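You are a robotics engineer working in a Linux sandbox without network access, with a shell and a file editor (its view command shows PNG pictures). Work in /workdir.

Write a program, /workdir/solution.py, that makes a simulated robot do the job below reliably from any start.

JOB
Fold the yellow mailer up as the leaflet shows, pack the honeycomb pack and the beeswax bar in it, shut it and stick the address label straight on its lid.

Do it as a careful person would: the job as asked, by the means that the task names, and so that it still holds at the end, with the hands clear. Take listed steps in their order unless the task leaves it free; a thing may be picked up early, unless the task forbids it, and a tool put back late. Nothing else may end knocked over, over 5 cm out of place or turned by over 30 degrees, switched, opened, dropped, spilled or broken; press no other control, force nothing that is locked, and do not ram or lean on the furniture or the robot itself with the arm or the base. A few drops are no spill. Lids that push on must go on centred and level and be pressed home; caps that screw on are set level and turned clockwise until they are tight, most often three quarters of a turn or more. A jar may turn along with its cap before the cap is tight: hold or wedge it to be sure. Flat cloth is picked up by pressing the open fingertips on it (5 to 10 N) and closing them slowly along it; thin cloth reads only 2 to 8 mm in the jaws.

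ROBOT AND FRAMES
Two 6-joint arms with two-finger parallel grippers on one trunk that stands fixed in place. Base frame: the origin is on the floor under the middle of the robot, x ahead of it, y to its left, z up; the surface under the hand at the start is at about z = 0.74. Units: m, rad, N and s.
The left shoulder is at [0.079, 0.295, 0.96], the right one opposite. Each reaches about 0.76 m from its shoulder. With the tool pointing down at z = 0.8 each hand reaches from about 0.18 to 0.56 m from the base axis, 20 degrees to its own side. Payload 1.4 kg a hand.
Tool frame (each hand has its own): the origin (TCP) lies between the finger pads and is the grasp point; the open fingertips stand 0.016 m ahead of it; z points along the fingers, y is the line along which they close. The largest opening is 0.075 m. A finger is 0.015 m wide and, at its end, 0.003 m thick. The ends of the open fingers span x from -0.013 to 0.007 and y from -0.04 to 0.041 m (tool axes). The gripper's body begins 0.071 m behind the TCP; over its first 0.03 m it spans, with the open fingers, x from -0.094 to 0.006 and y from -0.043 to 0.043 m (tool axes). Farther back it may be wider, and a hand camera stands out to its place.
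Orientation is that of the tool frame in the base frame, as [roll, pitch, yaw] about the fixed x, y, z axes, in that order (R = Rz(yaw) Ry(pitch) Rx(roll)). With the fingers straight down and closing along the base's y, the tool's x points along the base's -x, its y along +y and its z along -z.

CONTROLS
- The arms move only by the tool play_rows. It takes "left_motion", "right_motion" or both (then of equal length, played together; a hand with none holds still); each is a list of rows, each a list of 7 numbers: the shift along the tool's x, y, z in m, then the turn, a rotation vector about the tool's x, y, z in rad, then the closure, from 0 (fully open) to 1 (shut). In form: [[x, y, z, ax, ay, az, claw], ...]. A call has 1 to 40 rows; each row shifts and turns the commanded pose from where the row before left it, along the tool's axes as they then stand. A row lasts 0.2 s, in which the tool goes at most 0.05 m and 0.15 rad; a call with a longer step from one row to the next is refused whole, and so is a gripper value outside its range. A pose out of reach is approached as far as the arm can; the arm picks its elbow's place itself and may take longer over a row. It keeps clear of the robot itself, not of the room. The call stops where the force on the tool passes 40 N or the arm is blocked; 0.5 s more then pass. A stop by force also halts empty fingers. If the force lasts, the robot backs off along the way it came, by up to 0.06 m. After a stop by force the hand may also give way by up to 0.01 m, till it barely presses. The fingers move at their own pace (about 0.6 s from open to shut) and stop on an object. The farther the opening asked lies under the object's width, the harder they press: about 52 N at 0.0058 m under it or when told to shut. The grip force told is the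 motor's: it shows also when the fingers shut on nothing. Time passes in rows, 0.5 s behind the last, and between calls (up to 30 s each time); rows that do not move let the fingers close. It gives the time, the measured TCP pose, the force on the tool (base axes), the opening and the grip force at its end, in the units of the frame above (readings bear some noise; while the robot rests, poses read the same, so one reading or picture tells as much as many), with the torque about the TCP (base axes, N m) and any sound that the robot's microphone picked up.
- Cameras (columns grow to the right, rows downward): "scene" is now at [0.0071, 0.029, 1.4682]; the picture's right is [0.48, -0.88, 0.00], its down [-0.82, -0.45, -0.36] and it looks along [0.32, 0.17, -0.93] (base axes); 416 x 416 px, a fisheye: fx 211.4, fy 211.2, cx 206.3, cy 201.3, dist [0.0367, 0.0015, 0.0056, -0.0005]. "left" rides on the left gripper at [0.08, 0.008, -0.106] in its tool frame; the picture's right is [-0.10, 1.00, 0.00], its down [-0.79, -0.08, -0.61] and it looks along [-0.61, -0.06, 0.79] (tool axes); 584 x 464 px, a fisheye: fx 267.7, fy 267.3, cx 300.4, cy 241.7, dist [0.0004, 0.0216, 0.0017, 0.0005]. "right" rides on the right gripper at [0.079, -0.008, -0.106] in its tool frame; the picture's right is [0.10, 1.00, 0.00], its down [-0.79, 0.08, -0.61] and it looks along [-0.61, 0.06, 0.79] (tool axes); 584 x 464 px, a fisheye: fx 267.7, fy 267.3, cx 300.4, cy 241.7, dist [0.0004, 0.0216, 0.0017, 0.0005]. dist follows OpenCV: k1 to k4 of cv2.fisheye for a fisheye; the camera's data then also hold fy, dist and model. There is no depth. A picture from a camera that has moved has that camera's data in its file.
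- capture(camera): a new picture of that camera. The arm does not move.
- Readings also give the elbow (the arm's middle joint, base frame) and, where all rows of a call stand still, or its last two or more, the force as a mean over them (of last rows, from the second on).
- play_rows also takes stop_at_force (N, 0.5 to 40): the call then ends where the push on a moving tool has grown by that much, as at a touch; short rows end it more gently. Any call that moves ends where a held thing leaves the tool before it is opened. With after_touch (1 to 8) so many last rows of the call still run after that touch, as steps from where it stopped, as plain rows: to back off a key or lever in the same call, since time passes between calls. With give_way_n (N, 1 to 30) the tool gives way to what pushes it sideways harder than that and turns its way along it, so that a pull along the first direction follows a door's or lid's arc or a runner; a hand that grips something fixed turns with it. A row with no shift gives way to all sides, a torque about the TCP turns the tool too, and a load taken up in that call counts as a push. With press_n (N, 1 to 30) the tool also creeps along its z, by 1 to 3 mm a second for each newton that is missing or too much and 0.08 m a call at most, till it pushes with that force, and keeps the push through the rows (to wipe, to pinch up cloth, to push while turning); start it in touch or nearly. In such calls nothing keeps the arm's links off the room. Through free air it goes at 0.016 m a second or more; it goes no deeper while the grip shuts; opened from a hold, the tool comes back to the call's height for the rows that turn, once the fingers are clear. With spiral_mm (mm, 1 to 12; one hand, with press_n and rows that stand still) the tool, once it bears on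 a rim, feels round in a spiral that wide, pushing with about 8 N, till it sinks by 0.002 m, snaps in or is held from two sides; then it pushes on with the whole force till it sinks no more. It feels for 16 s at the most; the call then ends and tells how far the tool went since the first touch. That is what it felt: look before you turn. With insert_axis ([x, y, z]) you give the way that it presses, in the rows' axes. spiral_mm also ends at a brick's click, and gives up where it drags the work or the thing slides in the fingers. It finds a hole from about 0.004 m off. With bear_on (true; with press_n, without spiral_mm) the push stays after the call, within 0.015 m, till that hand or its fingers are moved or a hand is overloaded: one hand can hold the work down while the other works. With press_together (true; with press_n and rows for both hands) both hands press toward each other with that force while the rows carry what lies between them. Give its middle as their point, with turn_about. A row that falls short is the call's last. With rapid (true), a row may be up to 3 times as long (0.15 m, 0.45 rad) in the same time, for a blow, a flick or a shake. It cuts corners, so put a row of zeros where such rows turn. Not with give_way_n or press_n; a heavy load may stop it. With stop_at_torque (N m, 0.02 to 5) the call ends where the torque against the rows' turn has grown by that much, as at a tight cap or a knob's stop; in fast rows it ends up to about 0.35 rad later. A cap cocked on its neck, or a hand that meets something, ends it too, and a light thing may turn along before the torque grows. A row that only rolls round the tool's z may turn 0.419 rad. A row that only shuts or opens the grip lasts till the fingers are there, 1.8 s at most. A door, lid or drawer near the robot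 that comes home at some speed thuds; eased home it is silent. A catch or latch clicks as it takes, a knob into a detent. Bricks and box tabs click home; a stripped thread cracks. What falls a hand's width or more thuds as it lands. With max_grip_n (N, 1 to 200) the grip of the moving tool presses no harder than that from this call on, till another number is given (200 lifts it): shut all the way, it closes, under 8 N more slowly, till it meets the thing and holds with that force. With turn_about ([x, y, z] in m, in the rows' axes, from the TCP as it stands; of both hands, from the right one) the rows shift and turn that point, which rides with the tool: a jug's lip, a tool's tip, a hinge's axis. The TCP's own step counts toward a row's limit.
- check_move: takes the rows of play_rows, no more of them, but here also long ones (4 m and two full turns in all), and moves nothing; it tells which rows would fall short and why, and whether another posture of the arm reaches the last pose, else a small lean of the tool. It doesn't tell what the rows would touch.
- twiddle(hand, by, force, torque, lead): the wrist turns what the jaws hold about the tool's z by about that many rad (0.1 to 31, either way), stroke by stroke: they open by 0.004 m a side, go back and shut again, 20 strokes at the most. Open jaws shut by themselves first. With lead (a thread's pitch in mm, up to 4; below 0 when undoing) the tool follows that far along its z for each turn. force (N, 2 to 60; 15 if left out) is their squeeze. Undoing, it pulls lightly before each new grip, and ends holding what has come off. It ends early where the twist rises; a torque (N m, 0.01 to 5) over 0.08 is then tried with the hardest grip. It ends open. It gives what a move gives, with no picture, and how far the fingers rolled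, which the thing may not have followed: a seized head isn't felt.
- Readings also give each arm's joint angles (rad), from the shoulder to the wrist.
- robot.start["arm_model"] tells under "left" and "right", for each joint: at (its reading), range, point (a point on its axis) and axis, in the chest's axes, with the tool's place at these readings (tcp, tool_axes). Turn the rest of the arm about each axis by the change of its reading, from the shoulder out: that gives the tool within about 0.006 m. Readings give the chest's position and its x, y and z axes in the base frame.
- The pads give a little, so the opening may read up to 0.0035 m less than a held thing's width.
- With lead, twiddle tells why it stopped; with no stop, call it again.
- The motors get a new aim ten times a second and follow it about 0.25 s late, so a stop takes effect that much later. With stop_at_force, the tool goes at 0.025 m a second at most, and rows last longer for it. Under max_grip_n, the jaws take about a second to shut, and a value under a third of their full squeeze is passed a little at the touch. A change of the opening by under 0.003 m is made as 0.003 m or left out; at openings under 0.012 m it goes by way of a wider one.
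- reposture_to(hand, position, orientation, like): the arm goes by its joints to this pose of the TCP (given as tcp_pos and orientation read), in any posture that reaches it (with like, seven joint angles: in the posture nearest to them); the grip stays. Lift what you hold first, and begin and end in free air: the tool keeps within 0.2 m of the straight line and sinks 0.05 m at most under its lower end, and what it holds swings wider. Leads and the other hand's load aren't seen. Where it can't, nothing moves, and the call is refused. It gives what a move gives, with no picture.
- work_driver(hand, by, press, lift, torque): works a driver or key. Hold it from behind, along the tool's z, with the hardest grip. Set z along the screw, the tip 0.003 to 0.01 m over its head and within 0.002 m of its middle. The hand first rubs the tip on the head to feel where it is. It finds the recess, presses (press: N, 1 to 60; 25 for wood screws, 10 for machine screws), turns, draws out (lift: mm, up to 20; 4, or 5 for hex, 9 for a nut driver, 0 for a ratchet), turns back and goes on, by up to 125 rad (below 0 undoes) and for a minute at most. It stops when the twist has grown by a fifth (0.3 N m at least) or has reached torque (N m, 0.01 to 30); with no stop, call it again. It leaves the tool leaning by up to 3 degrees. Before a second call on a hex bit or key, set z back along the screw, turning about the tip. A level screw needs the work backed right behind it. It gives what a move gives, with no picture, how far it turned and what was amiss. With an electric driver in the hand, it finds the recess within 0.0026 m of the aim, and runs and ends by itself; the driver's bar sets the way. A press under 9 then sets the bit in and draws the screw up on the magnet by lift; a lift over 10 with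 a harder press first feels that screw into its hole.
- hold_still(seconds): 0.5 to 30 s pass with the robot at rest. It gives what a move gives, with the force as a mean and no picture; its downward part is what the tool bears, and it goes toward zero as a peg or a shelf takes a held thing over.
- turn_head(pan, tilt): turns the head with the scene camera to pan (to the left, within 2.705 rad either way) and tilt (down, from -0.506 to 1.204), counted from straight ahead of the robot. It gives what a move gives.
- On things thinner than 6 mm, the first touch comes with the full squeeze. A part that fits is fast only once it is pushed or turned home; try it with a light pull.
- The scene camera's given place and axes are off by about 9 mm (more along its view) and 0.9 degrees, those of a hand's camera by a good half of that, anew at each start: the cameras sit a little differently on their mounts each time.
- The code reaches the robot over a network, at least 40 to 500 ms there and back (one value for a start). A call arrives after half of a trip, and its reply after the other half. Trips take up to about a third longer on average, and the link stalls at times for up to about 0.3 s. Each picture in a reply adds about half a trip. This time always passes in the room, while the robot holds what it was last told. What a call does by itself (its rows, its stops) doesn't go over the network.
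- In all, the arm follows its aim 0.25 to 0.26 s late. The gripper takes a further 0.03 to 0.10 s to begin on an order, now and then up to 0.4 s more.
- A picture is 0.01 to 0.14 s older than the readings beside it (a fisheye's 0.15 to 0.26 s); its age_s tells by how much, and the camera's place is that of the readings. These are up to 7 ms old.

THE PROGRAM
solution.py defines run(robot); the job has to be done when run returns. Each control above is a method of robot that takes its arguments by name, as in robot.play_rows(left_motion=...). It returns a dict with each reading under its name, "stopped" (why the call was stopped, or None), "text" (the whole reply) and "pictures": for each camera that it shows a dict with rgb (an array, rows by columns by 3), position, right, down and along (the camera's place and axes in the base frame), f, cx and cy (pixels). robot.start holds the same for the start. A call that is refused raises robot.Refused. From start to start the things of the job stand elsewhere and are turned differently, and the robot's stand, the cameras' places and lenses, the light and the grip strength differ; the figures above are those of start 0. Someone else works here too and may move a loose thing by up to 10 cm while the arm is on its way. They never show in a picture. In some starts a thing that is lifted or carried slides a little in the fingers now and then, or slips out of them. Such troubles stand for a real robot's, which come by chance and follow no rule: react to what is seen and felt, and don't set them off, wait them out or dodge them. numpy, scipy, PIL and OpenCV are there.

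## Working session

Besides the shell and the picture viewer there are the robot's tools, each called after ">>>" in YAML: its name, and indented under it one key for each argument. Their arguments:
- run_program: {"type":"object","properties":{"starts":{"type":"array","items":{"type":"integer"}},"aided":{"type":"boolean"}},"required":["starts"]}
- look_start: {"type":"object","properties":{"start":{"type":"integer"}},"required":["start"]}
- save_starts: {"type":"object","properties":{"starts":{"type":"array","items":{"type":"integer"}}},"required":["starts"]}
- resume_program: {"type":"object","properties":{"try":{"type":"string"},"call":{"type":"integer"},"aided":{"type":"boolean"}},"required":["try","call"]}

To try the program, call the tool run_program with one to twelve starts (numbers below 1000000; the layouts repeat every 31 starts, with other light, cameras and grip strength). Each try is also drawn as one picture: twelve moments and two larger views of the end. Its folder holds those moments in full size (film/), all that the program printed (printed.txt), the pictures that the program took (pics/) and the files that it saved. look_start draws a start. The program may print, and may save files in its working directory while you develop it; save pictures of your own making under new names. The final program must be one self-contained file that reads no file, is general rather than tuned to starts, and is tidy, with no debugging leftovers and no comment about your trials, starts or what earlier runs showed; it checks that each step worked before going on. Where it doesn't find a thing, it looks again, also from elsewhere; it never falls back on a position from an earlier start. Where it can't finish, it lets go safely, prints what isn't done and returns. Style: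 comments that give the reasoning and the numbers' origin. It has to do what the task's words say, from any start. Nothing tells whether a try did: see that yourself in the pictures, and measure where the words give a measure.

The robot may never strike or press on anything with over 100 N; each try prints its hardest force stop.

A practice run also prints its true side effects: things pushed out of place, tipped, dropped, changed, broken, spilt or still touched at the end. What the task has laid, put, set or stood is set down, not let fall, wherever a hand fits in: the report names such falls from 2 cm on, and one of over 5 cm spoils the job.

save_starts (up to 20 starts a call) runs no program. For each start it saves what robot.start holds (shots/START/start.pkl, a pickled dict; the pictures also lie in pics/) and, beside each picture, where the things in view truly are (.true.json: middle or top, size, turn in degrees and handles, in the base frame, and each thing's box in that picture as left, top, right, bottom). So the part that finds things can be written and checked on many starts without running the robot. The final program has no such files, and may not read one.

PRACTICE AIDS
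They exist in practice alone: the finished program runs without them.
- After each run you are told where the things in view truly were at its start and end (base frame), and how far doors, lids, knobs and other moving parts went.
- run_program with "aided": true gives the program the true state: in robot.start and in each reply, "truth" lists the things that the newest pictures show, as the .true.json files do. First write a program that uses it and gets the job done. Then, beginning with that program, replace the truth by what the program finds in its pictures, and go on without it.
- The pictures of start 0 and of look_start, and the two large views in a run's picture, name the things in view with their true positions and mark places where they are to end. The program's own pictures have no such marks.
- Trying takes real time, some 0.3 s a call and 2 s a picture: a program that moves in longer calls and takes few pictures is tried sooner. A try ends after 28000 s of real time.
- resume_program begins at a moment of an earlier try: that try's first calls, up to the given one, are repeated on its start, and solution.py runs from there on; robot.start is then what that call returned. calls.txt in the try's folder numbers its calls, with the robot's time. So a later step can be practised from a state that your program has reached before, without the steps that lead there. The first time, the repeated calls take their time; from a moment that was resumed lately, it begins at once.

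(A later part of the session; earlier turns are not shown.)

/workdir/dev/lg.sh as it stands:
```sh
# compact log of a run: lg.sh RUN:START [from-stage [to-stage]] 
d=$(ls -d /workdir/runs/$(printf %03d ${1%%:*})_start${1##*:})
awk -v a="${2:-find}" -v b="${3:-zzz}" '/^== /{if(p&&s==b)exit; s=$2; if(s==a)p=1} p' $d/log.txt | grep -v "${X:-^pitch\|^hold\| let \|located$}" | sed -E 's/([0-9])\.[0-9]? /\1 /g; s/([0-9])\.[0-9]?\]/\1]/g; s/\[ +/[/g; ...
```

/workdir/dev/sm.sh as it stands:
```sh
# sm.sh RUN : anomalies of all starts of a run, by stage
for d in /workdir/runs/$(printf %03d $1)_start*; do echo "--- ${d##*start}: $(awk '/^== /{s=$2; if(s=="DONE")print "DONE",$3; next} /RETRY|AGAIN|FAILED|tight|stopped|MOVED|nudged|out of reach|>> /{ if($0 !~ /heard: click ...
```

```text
truly, parts that move: yellow mailer right lid wing turns from 90 (shut) to 0 (open) degrees: 0 at the start, 0 to 158.1 on the way, 88.9 at the end; yellow mailer right front ear turns from 90 (shut) to 0 (open) degrees: -0 at the start, -21.5 to 155.5 on the way, 89.5 at the end; yellow mailer right back ear turns from 90 (shut) to 0 (open) degrees: 0 at the start, 0 to 156.4 on the way, 89.5 at the end; yellow mailer front wall turns from 90 (shut) to 0 (open) degrees: 0 at the start, 0 to 144 on the way, 89.3 at the end; yellow mailer right outer wall turns from 90 (shut) to 0 (open) degrees: -0 at the start, -0 to 90.4 on the way, 89.5 at the end; yellow mailer lid turns from 90 (shut) to 0 (open) degrees: -0 at the start, -1 to 91.1 on the way, 91.1 at the end; yellow mailer right wall top turns from 90 (shut) to 0 (open) degrees: -0 at the start, -0.1 to 99.1 on the way, 92.7 at the end; yellow mailer back wall turns from 90 (shut) to 0 (open) degrees: -0 at the start, -0.1 to 91.3 on the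 way, 91.2 at the end

start 4: the program ran to its end; ended at 1081 s after 468 calls; force stops 0; side effects: none; picture: runs/062_start4/film.png
truly, at the start (base frame, m): yellow mailer middle [0.395, -0.03, 0.741], turned -84.0 degrees; honeycomb pack middle [0.286, 0.279, 0.753], turned -176.0 degrees; yellow mailer inside top [0.399, -0.03, 0.743], turned -84.0 degrees; beeswax bar middle [0.433, 0.297, 0.75], turned 156.0 degrees; address label middle [0.427, -0.411, 0.815], turned -71.0 degrees; yellow mailer right front ear middle [0.321, -0.159, 0.741], turned to -0.0 degrees (shut 90.0, open 0.0); yellow mailer left front ear middle [0.297, 0.081, 0.741], turned to -0.0 degrees (shut 90.0, open 0.0); yellow mailer left wall top middle [0.379, 0.129, 0.741], turned to 0.0 degrees (shut 90.0, open 0.0); yellow mailer left outer wall middle [0.382, 0.097, 0.741], turned to -0.0 degrees (shut 90.0, open 0.0); yellow mailer left inner wall middle [0.376, 0.16, 0.741], turned to 0.0 degrees (shut 90.0, open 0.0); yellow mailer right outer wall middle [0.408, -0.157, 0.741], turned to -0.0 degrees (shut 90.0, open 0.0); yellow mailer right wall top middle [0.411, -0.189, 0.741], turned to 0.0 degrees (shut 90.0, open 0.0); yellow mailer front wall middle [0.308, -0.039, 0.741], turned to 0.0 degrees (shut 90.0, open 0.0); yellow mailer right inner wall middle [0.415, -0.221, 0.741], turned to 0.0 degrees (shut 90.0, open 0.0); yellow mailer left back ear middle [0.469, 0.099, 0.741], turned to 0.0 degrees (shut 90.0, open 0.0); yellow mailer right back ear middle [0.494, -0.142, 0.741], turned to 0.0 degrees (shut 90.0, open 0.0)
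truly, at the end (base frame, m): yellow mailer middle [0.235, 0.055, 0.741], turned -84.0 degrees; honeycomb pack middle [0.237, 0.093, 0.756], turned -174.0 degrees; yellow mailer inside top [0.239, 0.055, 0.743], turned -84.0 degrees; beeswax bar middle [0.242, 0.013, 0.753], turned -173.0 degrees; address label middle [0.427, -0.411, 0.815], turned -71.0 degrees; label feeder middle [0.467, -0.397, 0.777], turned -71.0 degrees; suction nozzle middle [0.4, 0.766, 0.765], turned -90.0 degrees; yellow mailer left lid wing middle [0.253, 0.142, 0.854], turned to 96.3 degrees (shut 90.0, open 0.0); yellow mailer left wall top middle [0.225, 0.149, 0.8], turned to 81.0 degrees (shut 90.0, open 0.0); yellow mailer left outer wall middle [0.224, 0.153, 0.771], turned to 89.6 degrees (shut 90.0, open 0.0); yellow mailer left back ear middle [0.257, 0.153, 0.769], turned to 89.5 degrees (shut 90.0, open 0.0); yellow mailer left inner wall middle [0.225, 0.146, 0.772], turned to 98.2 degrees (shut 90.0, open 0.0)
truly, parts that move: yellow mailer right front ear turns from 90 (shut) to 0 (open) degrees: -0 at the start, -25.8 to 155.4 on the way, 89.5 at the end; yellow mailer left front ear turns from 90 (shut) to 0 (open) degrees: -0 at the start, -25.8 to 155.5 on the way, 89.5 at the end; yellow mailer left wall top turns from 90 (shut) to 0 (open) degrees: 0 at the start, -0.6 to 98.9 on the way, 81 at the end; yellow mailer left outer wall turns from 90 (shut) to 0 (open) degrees: -0 at the start, -0 to 90.5 on the way, 89.6 at the end; yellow mailer left inner wall turns from 90 (shut) to 0 (open) degrees: 0 at the start, -0.5 to 108.7 on the way, 98.2 at the end; yellow mailer right outer wall turns from 90 (shut) to 0 (open) degrees: -0 at the start, -0 to 90.5 on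 the way, 89.7 at the end; yellow mailer right wall top turns from 90 (shut) to 0 (open) degrees: 0 at the start, 0 to 86.9 on the way, 76.5 at the end; yellow mailer front wall turns from 90 (shut) to 0 (open) degrees: 0 at the start, 0 to 145.6 on the way, 88.1 at the end

start 5: the program ran to its end; ended at 1131 s after 521 calls; force stops 0; side effects: none; picture: runs/062_start5/film.png
truly, at the start (base frame, m): yellow mailer middle [0.462, 0.065, 0.741], turned 159.0 degrees; honeycomb pack middle [0.324, 0.332, 0.753], turned 130.0 degrees; yellow mailer inside top [0.46, 0.061, 0.743], turned 159.0 degrees; beeswax bar middle [0.475, 0.266, 0.75], turned 71.0 degrees; address label middle [0.432, -0.396, 0.815], turned -102.0 degrees; yellow mailer right lid wing middle [0.298, -0.06, 0.741], turned to 0.0 degrees (shut 90.0, open 0.0); yellow mailer lid middle [0.399, -0.098, 0.741], turned to -0.0 degrees (shut 90.0, open 0.0); yellow mailer tuck flap middle [0.37, -0.175, 0.741], turned to -0.0 degrees (shut 90.0, open 0.0); yellow mailer right back ear middle [0.318, 0.027, 0.741], turned to 0.0 degrees (shut 90.0, open 0.0); yellow mailer back wall middle [0.43, -0.017, 0.741], turned to -0.0 degrees (shut 90.0, open 0.0); yellow mailer left lid wing middle [0.5, -0.138, 0.741], turned to 0.0 degrees (shut 90.0, open 0.0); yellow mailer right outer wall middle [0.343, 0.111, 0.741], turned to -0.0 degrees (shut 90.0, open 0.0); yellow mailer right wall top middle [0.312, 0.122, 0.741], turned to 0.0 degrees (shut 90.0, open 0.0); yellow mailer left back ear middle [0.544, -0.059, 0.741], turned to 0.0 degrees (shut 90.0, open 0.0); yellow mailer right inner wall middle [0.283, 0.134, 0.741], turned to 0.0 degrees (shut 90.0, open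 0.0); yellow mailer left outer wall middle [0.581, 0.019, 0.741], turned to -0.0 degrees (shut 90.0, open 0.0)
truly, at the end (base frame, m): yellow mailer middle [0.386, 0.075, 0.741], turned -91.0 degrees; address label middle [0.388, 0.054, 0.799], turned -91.0 degrees; label feeder middle [0.474, -0.404, 0.777], turned -102.0 degrees; suction nozzle middle [0.4, 0.816, 0.765], turned -90.0 degrees; yellow mailer left wall top middle [0.388, 0.17, 0.8], turned to 79.0 degrees (shut 90.0, open 0.0); yellow mailer left outer wall middle [0.388, 0.173, 0.771], turned to 89.6 degrees (shut 90.0, open 0.0)
truly, parts that move: yellow mailer right lid wing turns from 90 (shut) to 0 (open) degrees: 0 at the start, 0 to 164.7 on the way, 95.6 at the end; yellow mailer lid turns from 90 (shut) to 0 (open) degrees: -0 at the start, -0.2 to 91.2 on the way, 91.2 at the end; yellow mailer tuck flap turns from 90 (shut) to 0 (open) degrees: -0 at the start, -0.2 to 121.9 on the way, 88.6 at the end; yellow mailer right back ear turns from 90 (shut) to 0 (open) degrees: 0 at the start, 0 to 152.4 on the way, 89.5 at the end; yellow mailer back wall turns from 90 (shut) to 0 (open) degrees: -0 at the start, -0.1 to 91.3 on the way, 91.1 at the end; yellow mailer left lid wing turns from 90 (shut) to 0 (open) degrees: 0 at the start, 0 to 166 on the way, 96.3 at the end; yellow mailer right outer wall turns from 90 (shut) to 0 (open) degrees: -0 at the start, -0 to 90.4 on the way, 89.6 at the end; yellow mailer right wall top turns from 90 (shut) to 0 (open) degrees: 0 at the start, -0.9 to 99.4 on the way, 82.6 at the end

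start 6: the program ran to its end; ended at 204 s after 87 calls; force stops 3, the hardest at 41 N; side effects: hp mailer right side is still touched; picture: runs/062_start6/film.png
truly, at the start (base frame, m): yellow mailer middle [0.455, 0.0, 0.741], turned 50.0 degrees; honeycomb pack middle [0.476, 0.297, 0.753], turned 178.0 degrees; yellow mailer inside top [0.452, 0.003, 0.743], turned 50.0 degrees; beeswax bar middle [0.348, 0.326, 0.75], turned -1.0 degrees; address label middle [0.408, -0.382, 0.815], turned -119.0 degrees; yellow mailer right lid wing middle [0.391, 0.197, 0.741], turned to 0.0 degrees (shut 90.0, open 0.0); yellow mailer tuck flap middle [0.259, 0.167, 0.741], turned to -0.0 degrees (shut 90.0, open 0.0); yellow mailer lid middle [0.322, 0.113, 0.741], turned to -0.0 degrees (shut 90.0, open 0.0); yellow mailer left back ear middle [0.311, -0.036, 0.741], turned to 0.0 degrees (shut 90.0, open 0.0); yellow mailer left inner wall middle [0.331, -0.146, 0.741], turned to 0.0 degrees (shut 90.0, open 0.0); yellow mailer left wall top middle [0.352, -0.122, 0.741], turned to 0.0 degrees (shut 90.0, open 0.0); yellow mailer left lid wing middle [0.251, 0.031, 0.741], turned to 0.0 degrees (shut 90.0, open 0.0); yellow mailer left outer wall middle [0.373, -0.097, 0.741], turned to -0.0 degrees (shut 90.0, open 0.0); yellow mailer right back ear middle [0.467, 0.149, 0.741], turned to 0.0 degrees (shut 90.0, open 0.0); yellow mailer back wall middle [0.388, 0.057, 0.741], turned to -0.0 degrees (shut 90.0, open 0.0); yellow mailer left front ear middle [0.443, -0.148, 0.741], turned to -0.0 degrees (shut 90.0, open 0.0)
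truly, at the end (base frame, m): yellow mailer middle [0.406, -0.034, 0.741], turned -81.0 degrees; honeycomb pack middle [0.476, 0.297, 0.753], turned 178.0 degrees; yellow mailer inside top [0.41, -0.033, 0.743], turned -81.0 degrees; beeswax bar middle [0.348, 0.326, 0.75], turned -1.0 degrees; address label middle [0.408, -0.382, 0.815], turned -119.0 degrees; yellow mailer right wall top middle [0.432, -0.191, 0.742], turned to 0.8 degrees (shut 90.0, open 0.0); yellow mailer right outer wall middle [0.427, -0.159, 0.741], turned to -0.0 degrees (shut 90.0, open 0.0); yellow mailer right inner wall middle [0.437, -0.223, 0.742], turned to 0.0 degrees (shut 90.0, open 0.0); yellow mailer left back ear middle [0.472, 0.1, 0.742], turned to 0.2 degrees (shut 90.0, open 0.0); yellow mailer left lid wing middle [0.562, 0.102, 0.741], turned to -0.0 degrees (shut 90.0, open 0.0); yellow mailer right front ear middle [0.34, -0.167, 0.742], turned to 0.5 degrees (shut 90.0, open 0.0); yellow mailer right back ear middle [0.511, -0.139, 0.742], turned to 0.1 degrees (shut 90.0, open 0.0); yellow mailer left wall top middle [0.38, 0.124, 0.742], turned to -0.4 degrees (shut 90.0, open 0.0); yellow mailer left outer wall middle [0.385, 0.092, 0.742], turned to 0.1 degrees (shut 90.0, open 0.0); yellow mailer left inner wall middle [0.375, 0.155, 0.742], turned to 0.5 degrees (shut 90.0, open 0.0); yellow mailer lid middle [0.578, -0.005, 0.741], turned to -0.0 degrees (shut 90.0, open 0.0)
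truly, parts that move: yellow mailer right lid wing turns from 90 (shut) to 0 (open) degrees: 0 at the start, 0 to 0.3 on the way, 0.3 at the end; yellow mailer tuck flap turns from 90 (shut) to 0 (open) degrees: -0 at the start, -0 to 0.3 on the way, 0.3 at the end; yellow mailer lid turns from 90 (shut) to 0 (open) degrees: -0 at the start, -0 to 0.1 on the way, -0 at the end; yellow mailer left back ear turns from 90 (shut) to 0 (open) degrees: 0 at the start, 0 to 0.4 on the way, 0.2 at the end; yellow mailer left inner wall turns from 90 (shut) to 0 (open) degrees: 0 at the start, 0 to 0.5 on the way, 0.5 at the end; yellow mailer left wall top turns from 90 (shut) to 0 (open) degrees: 0 at the start, -0.4 to 0.2 on the way, -0.4 at the end; yellow mailer left lid wing turns from 90 (shut) to 0 (open) degrees: 0 at the start, 0 to 0.5 on the way, -0 at the end; yellow mailer left outer wall turns from 90 (shut) to 0 (open) degrees: -0 at the start, -0 to 0.1 on the way, 0.1 at the end

start 9: the program ran to its end; ended at 996 s after 462 calls; force stops 0; side effects: none; picture: runs/062_start9/film.png
truly, at the start (base frame, m): yellow mailer middle [0.401, -0.023, 0.741], turned -131.0 degrees; honeycomb pack middle [0.389, 0.322, 0.753], turned -110.0 degrees; yellow mailer inside top [0.404, -0.026, 0.743], turned -131.0 degrees; beeswax bar middle [0.54, 0.26, 0.75], turned -31.0 degrees; address label middle [0.46, -0.429, 0.815], turned -55.0 degrees; yellow mailer right outer wall middle [0.318, -0.119, 0.741], turned to -0.0 degrees (shut 90.0, open 0.0); yellow mailer right wall top middle [0.296, -0.143, 0.741], turned to 0.0 degrees (shut 90.0, open 0.0); yellow mailer right inner wall middle [0.275, -0.167, 0.741], turned to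 0.0 degrees (shut 90.0, open 0.0); yellow mailer right front ear middle [0.256, -0.057, 0.741], turned to -0.0 degrees (shut 90.0, open 0.0); yellow mailer front wall middle [0.335, 0.035, 0.741], turned to 0.0 degrees (shut 90.0, open 0.0); yellow mailer right back ear middle [0.387, -0.171, 0.741], turned to 0.0 degrees (shut 90.0, open 0.0); yellow mailer left front ear middle [0.416, 0.125, 0.741], turned to -0.0 degrees (shut 90.0, open 0.0); yellow mailer back wall middle [0.468, -0.081, 0.741], turned to -0.0 degrees (shut 90.0, open 0.0); yellow mailer left outer wall middle [0.485, 0.073, 0.741], turned to -0.0 degrees (shut 90.0, open 0.0); yellow mailer right lid wing middle [0.462, -0.22, 0.741], turned to 0.0 degrees (shut 90.0, open 0.0); yellow mailer left wall top middle [0.507, 0.097, 0.741], turned to 0.0 degrees (shut 90.0, open 0.0)
truly, at the end (base frame, m): yellow mailer middle [0.382, 0.065, 0.741], turned -91.0 degrees; yellow mailer inside top [0.386, 0.065, 0.743], turned -91.0 degrees; address label middle [0.46, -0.429, 0.815], turned -55.0 degrees; label feeder middle [0.495, -0.404, 0.777], turned -55.0 degrees; suction nozzle middle [0.45, 0.816, 0.765], turned -90.0 degrees; yellow mailer left wall top middle [0.383, 0.16, 0.8], turned to 79.5 degrees (shut 90.0, open 0.0); yellow mailer left front ear middle [0.349, 0.161, 0.77], turned to 89.5 degrees (shut 90.0, open 0.0); yellow mailer left outer wall middle [0.383, 0.164, 0.771], turned to 89.6 degrees (shut 90.0, open 0.0)
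truly, parts that move: yellow mailer right outer wall turns from 90 (shut) to 0 (open) degrees: -0 at the start, -0 to 90.5 on the way, 89.6 at the end; yellow mailer right wall top turns from 90 (shut) to 0 (open) degrees: 0 at the start, 0 to 99.2 on the way, 81.2 at the end; yellow mailer right inner wall turns from 90 (shut) to 0 (open) degrees: 0 at the start, 0 to 110.3 on the way, 98 at the end; yellow mailer right front ear turns from 90 (shut) to 0 (open) degrees: -0 at the start, -12.5 to 155.2 on the way, 89.5 at the end; yellow mailer front wall turns from 90 (shut) to 0 (open) degrees: 0 at the start, 0 to 140.7 on the way, 89.1 at the end; yellow mailer right back ear turns from 90 (shut) to 0 (open) degrees: 0 at the start, 0 to 153 on the way, 89.5 at the end; yellow mailer left front ear turns from 90 (shut) to 0 (open) degrees: -0 at the start, -12.5 to 155 on the way, 89.5 at the end; yellow mailer back wall turns from 90 (shut) to 0 (open) degrees: -0 at the start, -1.3 to 91.3 on the way, 91.3 at the end

start 12: the program ran to its end; ended at 1195 s after 503 calls; force stops 0; side effects: none; picture: runs/062_start12/film.png
truly, at the start (base frame, m): yellow mailer middle [0.355, 0.136, 0.741], turned -58.0 degrees; honeycomb pack middle [0.311, 0.542, 0.753], turned -85.0 degrees; yellow mailer inside top [0.359, 0.139, 0.743], turned -58.0 degrees; beeswax bar middle [0.411, 0.404, 0.75], turned -101.0 degrees; address label middle [0.348, -0.255, 0.815], turned -64.0 degrees; yellow mailer left inner wall middle [0.253, 0.299, 0.741], turned to 0.0 degrees (shut 90.0, open 0.0); yellow mailer left wall top middle [0.27, 0.272, 0.741], turned to 0.0 degrees (shut 90.0, open 0.0); yellow mailer left outer wall middle [0.287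, 0.244, 0.741], turned to -0.0 degrees (shut 90.0, open 0.0); yellow mailer right front ear middle [0.347, -0.012, 0.741], turned to -0.0 degrees (shut 90.0, open 0.0); yellow mailer front wall middle [0.281, 0.09, 0.741], turned to 0.0 degrees (shut 90.0, open 0.0); yellow mailer left back ear middle [0.364, 0.285, 0.741], turned to 0.0 degrees (shut 90.0, open 0.0); yellow mailer left front ear middle [0.218, 0.193, 0.741], turned to -0.0 degrees (shut 90.0, open 0.0); yellow mailer right outer wall middle [0.423, 0.029, 0.741], turned to -0.0 degrees (shut 90.0, open 0.0); yellow mailer right wall top middle [0.441, 0.001, 0.741], turned to 0.0 degrees (shut 90.0, open 0.0); yellow mailer left lid wing middle [0.446, 0.322, 0.741], turned to 0.0 degrees (shut 90.0, open 0.0); yellow mailer right inner wall middle [0.458, -0.026, 0.741], turned to 0.0 degrees (shut 90.0, open 0.0)
truly, at the end (base frame, m): yellow mailer middle [0.392, 0.067, 0.741], turned -92.0 degrees; address label middle [0.39, 0.044, 0.799], turned -92.0 degrees; label feeder middle [0.386, -0.236, 0.777], turned -64.0 degrees; fuel cartridge middle [0.43, -0.85, 0.805], turned -90.0 degrees; yellow mailer left wall top middle [0.396, 0.162, 0.8], turned to 81.9 degrees (shut 90.0, open 0.0); yellow mailer left outer wall middle [0.396, 0.165, 0.771], turned to 89.6 degrees (shut 90.0, open 0.0); yellow mailer left inner wall middle [0.396, 0.158, 0.772], turned to 97.3 degrees (shut 90.0, open 0.0); yellow mailer left lid wing middle [0.395, 0.152, 0.776], turned to 96.4 degrees (shut 90.0, open 0.0)
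truly, parts that move: yellow mailer left inner wall turns from 90 (shut) to 0 (open) degrees: 0 at the start, 0 to 108.8 on the way, 97.3 at the end; yellow mailer left wall top turns from 90 (shut) to 0 (open) degrees: 0 at the start, 0 to 98.8 on the way, 81.9 at the end; yellow mailer left outer wall turns from 90 (shut) to 0 (open) degrees: -0 at the start, -0 to 90.4 on the way, 89.6 at the end; yellow mailer right front ear turns from 90 (shut) to 0 (open) degrees: -0 at the start, -22.6 to 155.7 on the way, 89.5 at the end; yellow mailer front wall turns from 90 (shut) to 0 (open) degrees: 0 at the start, 0 to 144.5 on the way, 89.3 at the end; yellow mailer left back ear turns from 90 (shut) to 0 (open) degrees: 0 at the start, 0 to 151.9 on the way, 89.5 at the end; yellow mailer left front ear turns from 90 (shut) to 0 (open) degrees: -0 at the start, -22.6 to 155 on the way, 89.5 at the end; yellow mailer right outer wall turns from 90 (shut) to 0 (open) degrees: -0 at the start, -0.1 to 90.4 on the way, 89.6 at the end

start 13: the program ran to its end; ended at 1082 s after 528 calls; force stops 0; side effects: none; picture: runs/062_start13/film.png
truly, at the start (base frame, m): yellow mailer middle [0.365, 0.019, 0.741], turned -85.0 degrees; honeycomb pack middle [0.504, 0.275, 0.753], turned 177.0 degrees; yellow mailer inside top [0.369, 0.02, 0.743], turned -85.0 degrees; beeswax bar middle [0.482, 0.368, 0.75], turned 90.0 degrees; address label middle [0.419, -0.298, 0.815], turned -80.0 degrees; yellow mailer right front ear middle [0.289, -0.109, 0.741], turned to -0.0 degrees (shut 90.0, open 0.0); yellow mailer right outer wall middle [0.376, -0.108, 0.741], turned to -0.0 degrees (shut 90.0, open 0.0); yellow mailer right wall top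 middle [0.379, -0.14, 0.741], turned to 0.0 degrees (shut 90.0, open 0.0); yellow mailer front wall middle [0.277, 0.012, 0.741], turned to 0.0 degrees (shut 90.0, open 0.0); yellow mailer right inner wall middle [0.382, -0.171, 0.741], turned to 0.0 degrees (shut 90.0, open 0.0); yellow mailer left inner wall middle [0.347, 0.21, 0.741], turned to 0.0 degrees (shut 90.0, open 0.0); yellow mailer right back ear middle [0.462, -0.093, 0.741], turned to 0.0 degrees (shut 90.0, open 0.0); yellow mailer left wall top middle [0.35, 0.179, 0.741], turned to 0.0 degrees (shut 90.0, open 0.0); yellow mailer left outer wall middle [0.353, 0.146, 0.741], turned to -0.0 degrees (shut 90.0, open 0.0); yellow mailer back wall middle [0.453, 0.027, 0.741], turned to -0.0 degrees (shut 90.0, open 0.0); yellow mailer left front ear middle [0.268, 0.132, 0.741], turned to -0.0 degrees (shut 90.0, open 0.0)
truly, at the end (base frame, m): yellow mailer middle [0.394, 0.078, 0.741], turned -92.0 degrees; address label middle [0.395, 0.056, 0.799], turned -93.0 degrees; label feeder middle [0.462, -0.291, 0.777], turned -80.0 degrees; yellow mailer left wall top middle [0.398, 0.174, 0.8], turned to 82.5 degrees (shut 90.0, open 0.0); yellow mailer left outer wall middle [0.398, 0.177, 0.771], turned to 89.6 degrees (shut 90.0, open 0.0); yellow mailer left inner wall middle [0.398, 0.17, 0.772], turned to 96.7 degrees (shut 90.0, open 0.0); yellow mailer left lid wing middle [0.398, 0.163, 0.776], turned to 96.5 degrees (shut 90.0, open 0.0)
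truly, parts that move: yellow mailer right front ear turns from 90 (shut) to 0 (open) degrees: -0 at the start, -24.3 to 155.5 on the way, 89.5 at the end; yellow mailer right outer wall turns from 90 (shut) to 0 (open) degrees: -0 at the start, -0 to 90.4 on the way, 89.6 at the end; yellow mailer right wall top turns from 90 (shut) to 0 (open) degrees: 0 at the start, 0 to 99.3 on the way, 82.7 at the end; yellow mailer front wall turns from 90 (shut) to 0 (open) degrees: 0 at the start, 0 to 145.1 on the way, 89.3 at the end; yellow mailer right inner wall turns from 90 (shut) to 0 (open) degrees: 0 at the start, -0.6 to 106.5 on the way, 96.5 at the end; yellow mailer left inner wall turns from 90 (shut) to 0 (open) degrees: 0 at the start, -0.8 to 109.3 on the way, 96.7 at the end; yellow mailer right back ear turns from 90 (shut) to 0 (open) degrees: 0 at the start, 0 to 151.5 on the way, 89.5 at the end; yellow mailer left wall top turns from 90 (shut) to 0 (open) degrees: 0 at the start, -0.2 to 97.9 on the way, 82.5 at the end

start 14: the program ran to its end; ended at 1164 s after 546 calls; force stops 0; side effects: none; picture: runs/062_start14/film.png
truly, at the start (base frame, m): yellow mailer middle [0.536, 0.094, 0.741], turned 147.0 degrees; honeycomb pack middle [0.408, 0.365, 0.753], turned -75.0 degrees; yellow mailer inside top [0.534, 0.09, 0.743], turned 147.0 degrees; beeswax bar middle [0.517, 0.377, 0.75], turned 18.0 degrees; address label middle [0.581, -0.204, 0.815], turned -89.0 degrees; yellow mailer right lid wing middle [0.349, 0.007, 0.741], turned to 0.0 degrees (shut 90.0, open 0.0); yellow mailer tuck flap middle [0.395, -0.121, 0.741], turned to -0.0 degrees (shut 90.0, open 0.0); yellow mailer lid middle [0.44, -0.052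, 0.741], turned to -0.0 degrees (shut 90.0, open 0.0); yellow mailer right back ear middle [0.387, 0.088, 0.741], turned to 0.0 degrees (shut 90.0, open 0.0); yellow mailer back wall middle [0.487, 0.02, 0.741], turned to -0.0 degrees (shut 90.0, open 0.0); yellow mailer left lid wing middle [0.53, -0.113, 0.741], turned to 0.0 degrees (shut 90.0, open 0.0); yellow mailer right outer wall middle [0.429, 0.164, 0.741], turned to -0.0 degrees (shut 90.0, open 0.0); yellow mailer right wall top middle [0.402, 0.182, 0.741], turned to 0.0 degrees (shut 90.0, open 0.0); yellow mailer right inner wall middle [0.376, 0.199, 0.741], turned to 0.0 degrees (shut 90.0, open 0.0); yellow mailer left back ear middle [0.589, -0.045, 0.741], turned to 0.0 degrees (shut 90.0, open 0.0); yellow mailer right front ear middle [0.482, 0.233, 0.741], turned to -0.0 degrees (shut 90.0, open 0.0)
truly, at the end (base frame, m): yellow mailer middle [0.417, 0.094, 0.741], turned -91.0 degrees; address label middle [0.418, 0.073, 0.799], turned -91.0 degrees; yellow mailer left wall top middle [0.419, 0.189, 0.8], turned to 80.3 degrees (shut 90.0, open 0.0); yellow mailer left outer wall middle [0.419, 0.192, 0.771], turned to 89.6 degrees (shut 90.0, open 0.0); yellow mailer left inner wall middle [0.418, 0.185, 0.772], turned to 98.8 degrees (shut 90.0, open 0.0); yellow mailer left lid wing middle [0.419, 0.178, 0.776], turned to 96.7 degrees (shut 90.0, open 0.0)
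truly, parts that move: yellow mailer right lid wing turns from 90 (shut) to 0 (open) degrees: 0 at the start, 0 to 162.6 on the way, 93.9 at the end; yellow mailer tuck flap turns from 90 (shut) to 0 (open) degrees: -0 at the start, -0 to 120 on the way, 88.6 at the end; yellow mailer lid turns from 90 (shut) to 0 (open) degrees: -0 at the start, -0.1 to 91.2 on the way, 91.2 at the end; yellow mailer right back ear turns from 90 (shut) to 0 (open) degrees: 0 at the start, 0 to 153.6 on the way, 89.5 at the end; yellow mailer back wall turns from 90 (shut) to 0 (open) degrees: -0 at the start, -0.6 to 91.3 on the way, 91.1 at the end; yellow mailer left lid wing turns from 90 (shut) to 0 (open) degrees: 0 at the start, 0 to 167.5 on the way, 96.7 at the end; yellow mailer right outer wall turns from 90 (shut) to 0 (open) degrees: -0 at the start, -0 to 90.4 on the way, 89.6 at the end; yellow mailer right wall top turns from 90 (shut) to 0 (open) degrees: 0 at the start, -0.2 to 86.1 on the way, 79.8 at the end

start 15: the program ran to its end; ended at 965 s after 411 calls; force stops 0; side effects: none; picture: runs/062_start15/film.png
truly, at the start (base frame, m): yellow mailer middle [0.45, 0.047, 0.741], turned -153.0 degrees; honeycomb pack middle [0.371, 0.278, 0.753], turned -71.0 degrees; yellow mailer inside top [0.452, 0.043, 0.743], turned -153.0 degrees; beeswax bar middle [0.486, 0.274, 0.75], turned -111.0 degrees; address label middle [0.343, -0.415, 0.815], turned -104.0 degrees; yellow mailer right back ear middle [0.383, -0.086, 0.741], turned to 0.0 degrees (shut 90.0, open 0.0); yellow mailer right wall top middle [0.308, -0.027, 0.741], turned to 0.0 degrees (shut 90.0, open 0.0); yellow mailer right inner wall middle [0.28, -0.042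, 0.741], turned to 0.0 degrees (shut 90.0, open 0.0); yellow mailer front wall middle [0.41, 0.125, 0.741], turned to 0.0 degrees (shut 90.0, open 0.0); yellow mailer right outer wall middle [0.337, -0.012, 0.741], turned to -0.0 degrees (shut 90.0, open 0.0); yellow mailer right front ear middle [0.303, 0.068, 0.741], turned to -0.0 degrees (shut 90.0, open 0.0); yellow mailer right lid wing middle [0.435, -0.159, 0.741], turned to 0.0 degrees (shut 90.0, open 0.0); yellow mailer left front ear middle [0.518, 0.179, 0.741], turned to -0.0 degrees (shut 90.0, open 0.0); yellow mailer back wall middle [0.491, -0.032, 0.741], turned to -0.0 degrees (shut 90.0, open 0.0); yellow mailer lid middle [0.531, -0.108, 0.741], turned to -0.0 degrees (shut 90.0, open 0.0); yellow mailer left outer wall middle [0.563, 0.106, 0.741], turned to -0.0 degrees (shut 90.0, open 0.0)
truly, at the end (base frame, m): yellow mailer middle [0.415, -0.077, 0.741], turned -86.0 degrees; honeycomb pack middle [0.376, 0.291, 0.753], turned 1.0 degrees; yellow mailer inside top [0.419, -0.077, 0.743], turned -86.0 degrees; beeswax bar middle [0.458, 0.391, 0.75], turned 1.0 degrees; address label middle [0.343, -0.415, 0.815], turned -104.0 degrees; label feeder middle [0.385, -0.425, 0.777], turned -104.0 degrees; yellow mailer right inner wall middle [0.429, -0.268, 0.742], turned to 0.0 degrees (shut 90.0, open 0.0); suction nozzle middle [0.4, 0.816, 0.765], turned -90.0 degrees; yellow mailer right wall top middle [0.426, -0.237, 0.742], turned to -0.1 degrees (shut 90.0, open 0.0); yellow mailer right front ear middle [0.384, -0.175, 0.773], turned to 89.5 degrees (shut 90.0, open 0.0); yellow mailer right outer wall middle [0.424, -0.204, 0.742], turned to 0.4 degrees (shut 90.0, open 0.0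)
truly, parts that move: yellow mailer right back ear turns from 90 (shut) to 0 (open) degrees: 0 at the start, 0 to 153.8 on the way, 91.2 at the end; yellow mailer right wall top turns from 90 (shut) to 0 (open) degrees: 0 at the start, -0.3 to 0 on the way, -0.1 at the end; yellow mailer right inner wall turns from 90 (shut) to 0 (open) degrees: 0 at the start, 0 to 0.3 on the way, 0 at the end; yellow mailer front wall turns from 90 (shut) to 0 (open) degrees: 0 at the start, -0.1 to 138.1 on the way, 81 at the end; yellow mailer right outer wall turns from 90 (shut) to 0 (open) degrees: -0 at the start, -0.1 to 2 on the way, 0.4 at the end; yellow mailer right front ear turns from 90 (shut) to 0 (open) degrees: -0 at the start, -7 to 154.3 on the way, 89.5 at the end; yellow mailer right lid wing turns from 90 (shut) to 0 (open) degrees: 0 at the start, 0 to 0.2 on the way, 0.1 at the end; yellow mailer left front ear turns from 90 (shut) to 0 (open) degrees: -0 at the start, -7 to 155.8 on the way, 88.6 at the end
```

```bash
cd /workdir/dev; W=130 ./sm.sh 62 | sed 's/[a-z]*:tight left 0\.[67][0-9]*;//g'
```

```text
--- 0: DONE 1241.3;
--- 11: pack:stopped: None ["left hand out of reach, : row 1 (row 1: the arm can't take that pose from this posture; short by 0.0 m and 0.;close: >> stopped in row 5 (left hand): the held thing left the tool; the commanded pose is now the measured one;close: (left hand): the held thing left the tool; the commanded pose is now the measured one [];label:tight right -1.0;label:RETRY the right hand does not reach there;label:tight right -1.0;label:RETRY the right hand does not reach there;label:tight right -1.0;label:RETRY the right hand does not reach there;label:tight right -1.0;label:RETRY the right hand does not reach there;label:tight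 right -1.0;label:RETRY the right hand does not reach there;label:FAILED Unfinished('the label could not be taken');
--- 12: rfe:tight left 0.59;DONE 1194.2;
--- 13: front:tight left 0.23;lr: >> stopped in row 8 (left hand): the held thing left the tool; the commanded pose is now the measured one;lr: (left hand): the held thing left the tool; the commanded pose is now the measured one [];lr: >> stopped in row 4 (left hand): the held thing left the tool; the commanded pose is now the measured one;lr: (left hand): the held thing left the tool; the commanded pose is now the measured one [];pack:tight travel left 0.72 0.9;pack:tight travel left 0.63 0.9;label:tight right 0.25;label:tight travel right 0.15 0.21;label:stopped: None ['right hand out of reach, : row 3 (row 3: the arm would meet the other arm; short by 0.006 m and 0.0 rad)'];label:stopped: None ['right hand out of reach, : row 1 (row 1: the arm would meet the other arm; short by 0.045 m and 0.017 rad)'];label:stopped: None ['right hand out of reach, : row 1 (row 1: the arm would meet the other arm; short by 0.04 m and 0.0 rad)'];label:stopped: None ['right hand out of reach, : row 1 (row 1: the arm would meet the other arm; short by 0.042 m and 0.0 rad)'];label:stopped: None ['left hand out of reach, : row 1 (row 1: the arm would meet the other arm; short by 0.004 m and 0.0 rad)'];label:stopped: None ['left hand out of reach, : row 1 (row 1: the arm would meet the other arm; short by 0.007 m and 0.0 rad)'];label:stopped: None ['left hand out of reach, : row 2 (row 2: the arm would meet the other arm; short by 0.004 m and 0.017 rad)'];label:stopped: None ['left hand out of reach, : row 3 (row 3: the arm would meet the other arm; short by 0.004 m and 0.017 rad)'];label:stopped: None ['left hand out of reach, : row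 3 (row 3: the arm would meet the other arm; short by 0.003 m and 0.017 rad)'];label:stopped: None ['left hand out of reach, : row 2 (row 2: the arm would meet the other arm; short by 0.004 m and 0.017 rad)'];DONE 1081.8;
--- 14: rr:RETRY None {'right outer': 52, 'right top': 42, 'right inner': 66};DONE 1163.7;
--- 15: lr:RETRY None {'back': 46, 'left outer': 52, 'left top': 42, 'left inner': 66};lr:FAILED Unfinished('the card springs back');
--- 2: bring:tight left 0.3;bring: MOVED bar [0.6635, 0.2267, 0.75] -118.4 -> [0.5514, 0.2305, 0.75] -118.4 0;bring:28 nudged l:[ -11.3 -188.5 44.2] lag[-0.1 -2.3 -0.8] F[ 1.9 0. -1.1] w0.0 g44;bring:AGAIN the left hand does not reach there;DONE 1163.7;
--- 30: bring: MOVED pack [0.416, 0.2235, 0.753] -181.2 -> [0.3415, 0.252, 0.753] 177.8 0;bring:AGAIN the pack is not where it was;DONE 1122.4;
--- 4: pack:tight left 0.3;pack: MOVED pack [0.2942, 0.2745, 0.753] -177.7 -> [0.4012, 0.2713, 0.753] -177.7 0;pack:264 nudged l:[-213.4 14.4 48.6] lag[ 2.1 0.7 -3.4] F[-0.1 0.7 -2.3] w0.0 g34 M(-4,-1,-0);pack:AGAIN the left hand does not reach there;lw: MOVED pack [0.3881, 0.0686, 0.756] -175.7 -> [0.3899, 0.0965, 0.758] -178.7 1;lw: MOVED bar [0.3938, -0.0056, 0.753] -176.7 -> [0.3917, 0.0224, 0.756] -178.7 1;close: >> stopped in row 6 (left hand): the held thing left the tool; the commanded pose is now the measured one;close: (left hand): the held thing left the tool; the commanded pose is now the measured one [];close: MOVED pack [0.3839, 0.0977, 0.756] -177.7 -> [0.2917, 0.0925, 0.756] -169.7 0;close: MOVED bar [0.3836, 0.0207, 0.753] -178.7 -> [0.3014, 0.0142, 0.753] -169.7 0;close: MOVED bar [0.2943, 0.0114, 0.753] -170.7 -> [0.2813, 0.0118, 0.753] -172.7 0;close: MOVED pack [0.2767, 0.0909, 0.756] -173.7 -> [0.2646, 0.0883, 0.756] -180.7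 0;close: MOVED bar [0.2813, 0.0108, 0.753] -172.7 -> [0.2582, 0.0085, 0.753] -180.7 0;close: MOVED pack [0.2636, 0.0883, 0.756] -181.7 -> [0.2447, 0.0909, 0.757] -175.7 0;close: MOVED bar [0.2572, 0.0085, 0.753] -180.7 -> [0.2452, 0.0109, 0.753] -175.7 0;label:tight right -1.0;label:RETRY the right hand does not reach there;label:tight right -1.0;label:RETRY the right hand does not reach there;label:tight right -1.0;label:RETRY the right hand does not reach there;label:tight right -1.0;label:RETRY the right hand does not reach there;label:tight right -1.0;label:RETRY the right hand does not reach there;label:FAILED Unfinished('the label could not be taken');
--- 5: bring: MOVED bar [0.4757, 0.2607, 0.75] 70.7 -> [0.5267, 0.2644, 0.75] 77.7 0;bring:AGAIN the bar is not where it was;DONE 1131.0;
--- 6: bring:out of reach left [542. 108. 743.] 0.0135 [16.7 91.3 2.6 77.3 75.2 19.3];bring: (left hand): the force on the tool passed its limit at 41 N ;bring: (left hand): the force on the tool passed its limit at 40 N ;bring:FAILED Upset('a hand has met something in its way');
--- 9: pack:tight left 0.38;label:tight right -1.0;label:RETRY the right hand does not reach there;label:tight right -1.0;label:RETRY the right hand does not reach there;label:tight right -1.0;label:RETRY the right hand does not reach there;label:tight right -1.0;label:RETRY the right hand does not reach there;label:tight right -1.0;label:RETRY the right hand does not reach there;label:FAILED Unfinished('the label could not be taken');
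```

```bash
cd /workdir/dev; W=170 ./lg.sh 62:4 lw close | grep -v MOVED | cut -c1-170 | head -48
```

```text
== lw 867 377 1112
290 pinched l:[-92 -19 33] lag[1 0 -0] F[-1 -2 1] w8 g51 M(2,-1,0)
291 carried l:[-87 -16 33] lag[6 3 -0] F[2 2 1] w8 g51 M(8,1,0) tilt1 Lt=77
 look (391,62,-90) err(3.1,1.8,-0.4) found0.83 moved(9,1,0) Lt90/77 Li90/102 Rw90/81 Rt90/76 Ri90/103
297 pinched r:[55 60 160] lag[0 1 0] F[-0 2 1] w2 g51 M(-0,-9,3) lid=6 Rw=60
300 wing l:[-53 53 133] lag[0 -2 -2] F[-1 -1 1] M(-1,-8,1) Lw=168 Rw=56
302 wing l:[-137 58 134] lag[1 2 -1] F[0 -3 0] M(-1,-8,1) Lw=97
 states [5 0 -27 -32 -31]
 look (385,59,-89) err(3.5,1.2,-0.3) found0.84 moved(-0,-8,1) Lt90/78 Li90/102 Rw90/81 Rt90/76 Ri90/103
306 done M(-4,-1,0) lid=1 Rw=81
== tuck 928 400 1197
309 touch r:[96 5 56] lag[0 0 4] F[4 -2 9] M(-3,-1,-0)
310 press r:[99 2 51] lag[3 -2 -2] F[2 0 22] M(-3,-1,-0)
313 pinched l:[-42 61 203] lag[2 2 -1] F[-0 -2 -0] w2 g51 M(-4,-1,-0) lid=7
314 tuck 78 l:[-42 28 179] lag[2 0 -1] F[-3 -0 4] w2 g51 M(-4,-2,-0) tuck=76
 look (384,59,-89) err(3.1,1.7,-0.2) found0.91 moved(-4,-2,0) Lt90/78 Li90/102 Rw90/81 Rt90/76 Ri90/103
321 done M(-3,-2,0) lid=1 tuck=42
== close 976 418 1273
324 touch r:[96 5 56] lag[0 0 4] F[3 -3 8] M(-3,-2,-0)
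325 press r:[99 2 52] lag[3 -2 -2] F[2 1 21] M(-3,-2,-0)
close (-5, 25)
328 lead (29, 92) 0 l:[-4 -23 137] lag[0 7 -3] F[1 3 4] M(-4,-2,-0) back=91 lid=23 tuck=106
329 lead (38, 106) -4 l:[-3 -26 116] lag[1 13 -2] F[0 2 1] M(-4,-2,-0) lid=13 tuck=55 Lt=80 Rw=83
 >> heard: click, click
 >> stopped in row 6 (left hand): the held thing left the tool; the commanded pose is now the measured one
stopped: stopped in row 6 (left hand): the held thing left the tool; the commanded pose is now the measured one []
337 soft l:[-7 -27 72] lag[-2 0 1] F[-0 0 2] M(-1,-92,9) front=88 lid=15 tuck=44 Ri=103
342 lead (49.199999999999996, 68) 0 l:[-2 -55 120] lag[2 7 3] F[-0 0 2] M(0,-109,6) lid=18
343 lead (50, 80) -5 l:[-1 -52 114] lag[3 11 5] F[-0 2 3] M(0,-109,6) lid=20
344 lead (51, 92) -9 l:[-1 -47 105] lag[3 15 4] F[1 3 2] M(0,-110,6)
345 lead (52, 105) -13 l:[-1 -40 99] lag[3 20 5] F[-1 -1 2] M(0,-110,6)
346 lead (53, 113) -17 l:[-1 -39 97] lag[3 21 6] F[1 0 3] M(1,-111,6)
347 lead (55, 117) -20 l:[-0 -39 94] lag[4 22 7] F[-0 0 3] M(1,-111,6)
348 lead (60, 118) -20 l:[1 -39 85] lag[6 24 7] F[-1 2 4] M(1,-111,6) lid=22
349 lead (65, 119) -20 l:[2 -38 78] lag[7 24 9] F[-1 1 3] M(1,-111,5) lid=23
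350 lead (69, 119) -20 l:[1 -39 70] lag[6 24 8] F[-0 0 2] M(2,-128,-2) lid=14
351 cupped l:[-0 -40 66] lag[4 23 5] F[0 3 -0] M(2,-129,-3) lid=12
352 down l:[-11 -3 61] lag[-6 -6 -5] F[-0 -1 0] M(0,-146,3) lid=10
355 home l:[-16 -15 50] lag[-11 -14 -10] F[0 1 1] M(-0,-151,5) tilt1 lid=14 Li=98
shut? -369.81485 -475.6918
 look (237,52,-85) err(10.0,23.5,-0.1) found0.65 moved(1,-149,4) lid90/8 tuck90/43 Lt90/81 Li90/98 Rt90/76 Ri90/103
358 done M(-10,-24,0) lid=8
```

```bash
cd /workdir/dev; W=170 ./lg.sh 62:6 bring bring | head -30; echo; W=190 ./lg.sh 62:15 lr lr | head -36
```

```text
== bring 90 44 122
27 dragged l:[29 160 0] lag[10 -2 -2] F[-5 2 5] r:[-159 -27 1] lag[-6 -0 -1] F[4 -2 4] M(10,22,11)
 look (430,-50,22) err(1.4,-0.9,-0.2) found0.70 moved(9,23,12)
34 dragged l:[-82 191 0] lag[4 8 -2] F[-6 -3 7] r:[-22 -90 1] lag[-3 -1 -1] F[4 0 4] M(-1,22,19)
 look (411,-92,-21) err(0.4,-0.0,0.7) found0.76 moved(-1,22,19)
41 dragged l:[-107 98 0] lag[-1 5 -2] F[2 -2 6] w0 g40 r:[34 -94 1] lag[-6 -3 -0] F[2 1 3] M(1,9,8)
 look (393,-85,-42) err(0.4,-0.5,-0.1) found0.72 moved(1,9,8)
48 dragged l:[-173 22 -1] lag[-6 3 -4] F[-0 -7 6] r:[143 -6 1] lag[-2 -5 -1] F[2 2 5] M(5,-21,14)
 look (379,-30,-76) err(-0.5,0.4,-0.1) found0.62 moved(5,-21,14)
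 look (365,-28,-79) err(-0.9,-0.0,-0.0) found0.57 moved(3,-35,11)
out of reach left [542 108 743] 0.0135 [16 91 2 77 75 19]
stopped: stopped in row 10 (left hand): the force on the tool passed its limit at 41 N (the readings are from after the stop); the commanded pose is now the measured one 
stopped: stopped in row 3 (left hand): the force on the tool passed its limit at 40 N (the readings are from after the stop); the commanded pose is now the measured one [
FAILED Upset('a hand has met something in its way')


== lr 613 256 694
186 touch r:[20 0 1] lag[0 0 6] F[1 -1 12] w0 g45
187 press r:[21 0 -0] lag[1 0 -0] F[1 -1 23] w0 g44
 look (403,-75,-90) err(-0.7,0.7,0.1) found0.82 moved(1,-1,-0) front90/82
191 touch l:[-227 -5 -2] lag[-1 1 5] F[-1 -1 9]
192 pushed l:[-214 -5 -0] lag[2 1 1] F[-7 4 -0] w30 g5 r:[17 0 -0] lag[-2 0 -0] F[6 0 22] w0 g44
193 cracked l:[-195 -5 50] lag[-0 1 -2] F[-4 0 1] w30 g2 Lo=4 Lt=31 Li=16
 look (403,-75,-90) err(-1.2,0.7,0.1) found0.91 moved(1,-1,-0) front90/82
201 pinched r:[95 93 38] lag[0 0 1] F[-0 0 1] w2 g58 M(-2,0,-0)
202 up r:[94 70 50] lag[-0 0 0] F[-0 0 8] w2 g58 M(-2,0,-0) back=28
205 pinched l:[-96 67 49] lag[-2 -2 -0] F[2 3 -0] w2 g58 Lbe=91
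209 up l:[-96 41 46] lag[-2 -3 -2] F[2 2 5] w2 g58 back=57
212 pinched r:[95 45 49] lag[1 0 0] F[1 -3 0] w2 g58
216 up r:[95 23 36] lag[0 0 0] F[1 -4 12] w2 g58 M(-1,3,-1) back=87 Lbe=89
217 bear r:[93 21 34] lag[-1 -1 -1] F[2 -5 16] w2 g59 M(-1,4,-0)
 look (407,-73,-90) err(-0.5,-0.5,-0.2) found0.66 moved(-1,4,-0) front90/81
221 touch l:[-228 -14 -1] lag[0 -0 4] F[-4 -5 10] w0 g44 Rbe=91
222 under l:[-217 -13 1] lag[-5 0 -0] F[-3 -1 1] w0 g44 Lt=7
223 (178, 47) l:[-183 -12 45] lag[-5 2 -1] F[-2 -0 -1] w0 g44 r:[95 20 33] lag[-0 0 -1] F[2 -2 10] w2 g58 M(3,1,1) Lo=8 Lt=36 Li=14
224 (79, 73) l:[-78 -13 78] lag[0 1 5] F[-3 -3 3] r:[95 20 33] lag[-0 0 -1] F[2 -1 11] w2 g58 M(3,1,1) Lo=90 Lt=35 Li=8
225 (73, 15) l:[-71 -8 22] lag[1 5 7] F[-0 -0 4] w25 g1 r:[95 21 33] lag[-0 0 -1] F[2 -1 11] w2 g59 M(4,1,1) Lt=73 Li=84
226 shut l:[-92 -8 17] lag[2 5 7] F[2 0 10] w8 g58 M(4,1,1) Lt=71 Li=110
228 wiped l:[-94 -1 6] lag[0 12 2] F[1 -5 7] w9 g5 M(4,1,1)
230 shut l:[-91 -9 10] lag[2 4 2] F[1 1 -0] w8 g58 M(4,-0,2) Lt=68 Li=112 Rbe=93
232 wiped l:[-94 -2 5] lag[0 11 1] F[0 -5 6] w9 g4 M(3,1,1)
234 shut l:[-91 -10 9] lag[2 4 1] F[6 5 -0] w8 g58 M(4,-1,3) Lt=66 Li=114
236 wiped l:[-94 -4 6] lag[-0 9 2] F[1 -5 10] w9 g10 M(3,1,1)
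 states [5 -52 334 230 130 -50]
 look (404,-75,-88) err(0.3,-0.1,0.3) found0.93 moved(3,-3,2) front90/81
RETRY None {'back': 46, 'left outer': 52, 'left top': 42, 'left inner': 66}
246 pinched r:[95 57 52] lag[0 0 2] F[-0 1 1] w2 g58 back=43 Lfe=89 Lo=52 Lt=40 Li=66 Rbe=90
247 up r:[95 23 36] lag[0 0 1] F[0 -4 12] w2 g58 M(-2,6,-1) back=87
248 bear r:[92 21 35] lag[-1 -1 -0] F[2 -4 12] w2 g58 M(-2,6,-1)
 look (409,-73,-89) err(1.3,-1.0,-0.1) found0.60 moved(-2,6,-1) front90/81
250 (79, 73) l:[-76 -9 84] lag[2 4 11] F[-8 -6 15] r:[98 19 35] lag[3 -0 -0] F[3 -0 9] w2 g58 M(6,4,-1) Lo=69
251 (73, 15) l:[-68 -10 19] lag[1 2 4] F[-1 -0 2] r:[98 19 35] lag[3 -0 -0] F[3 0 10] w2 g58 M(6,4,-1) Lo=89 Lt=58 Li=99
```

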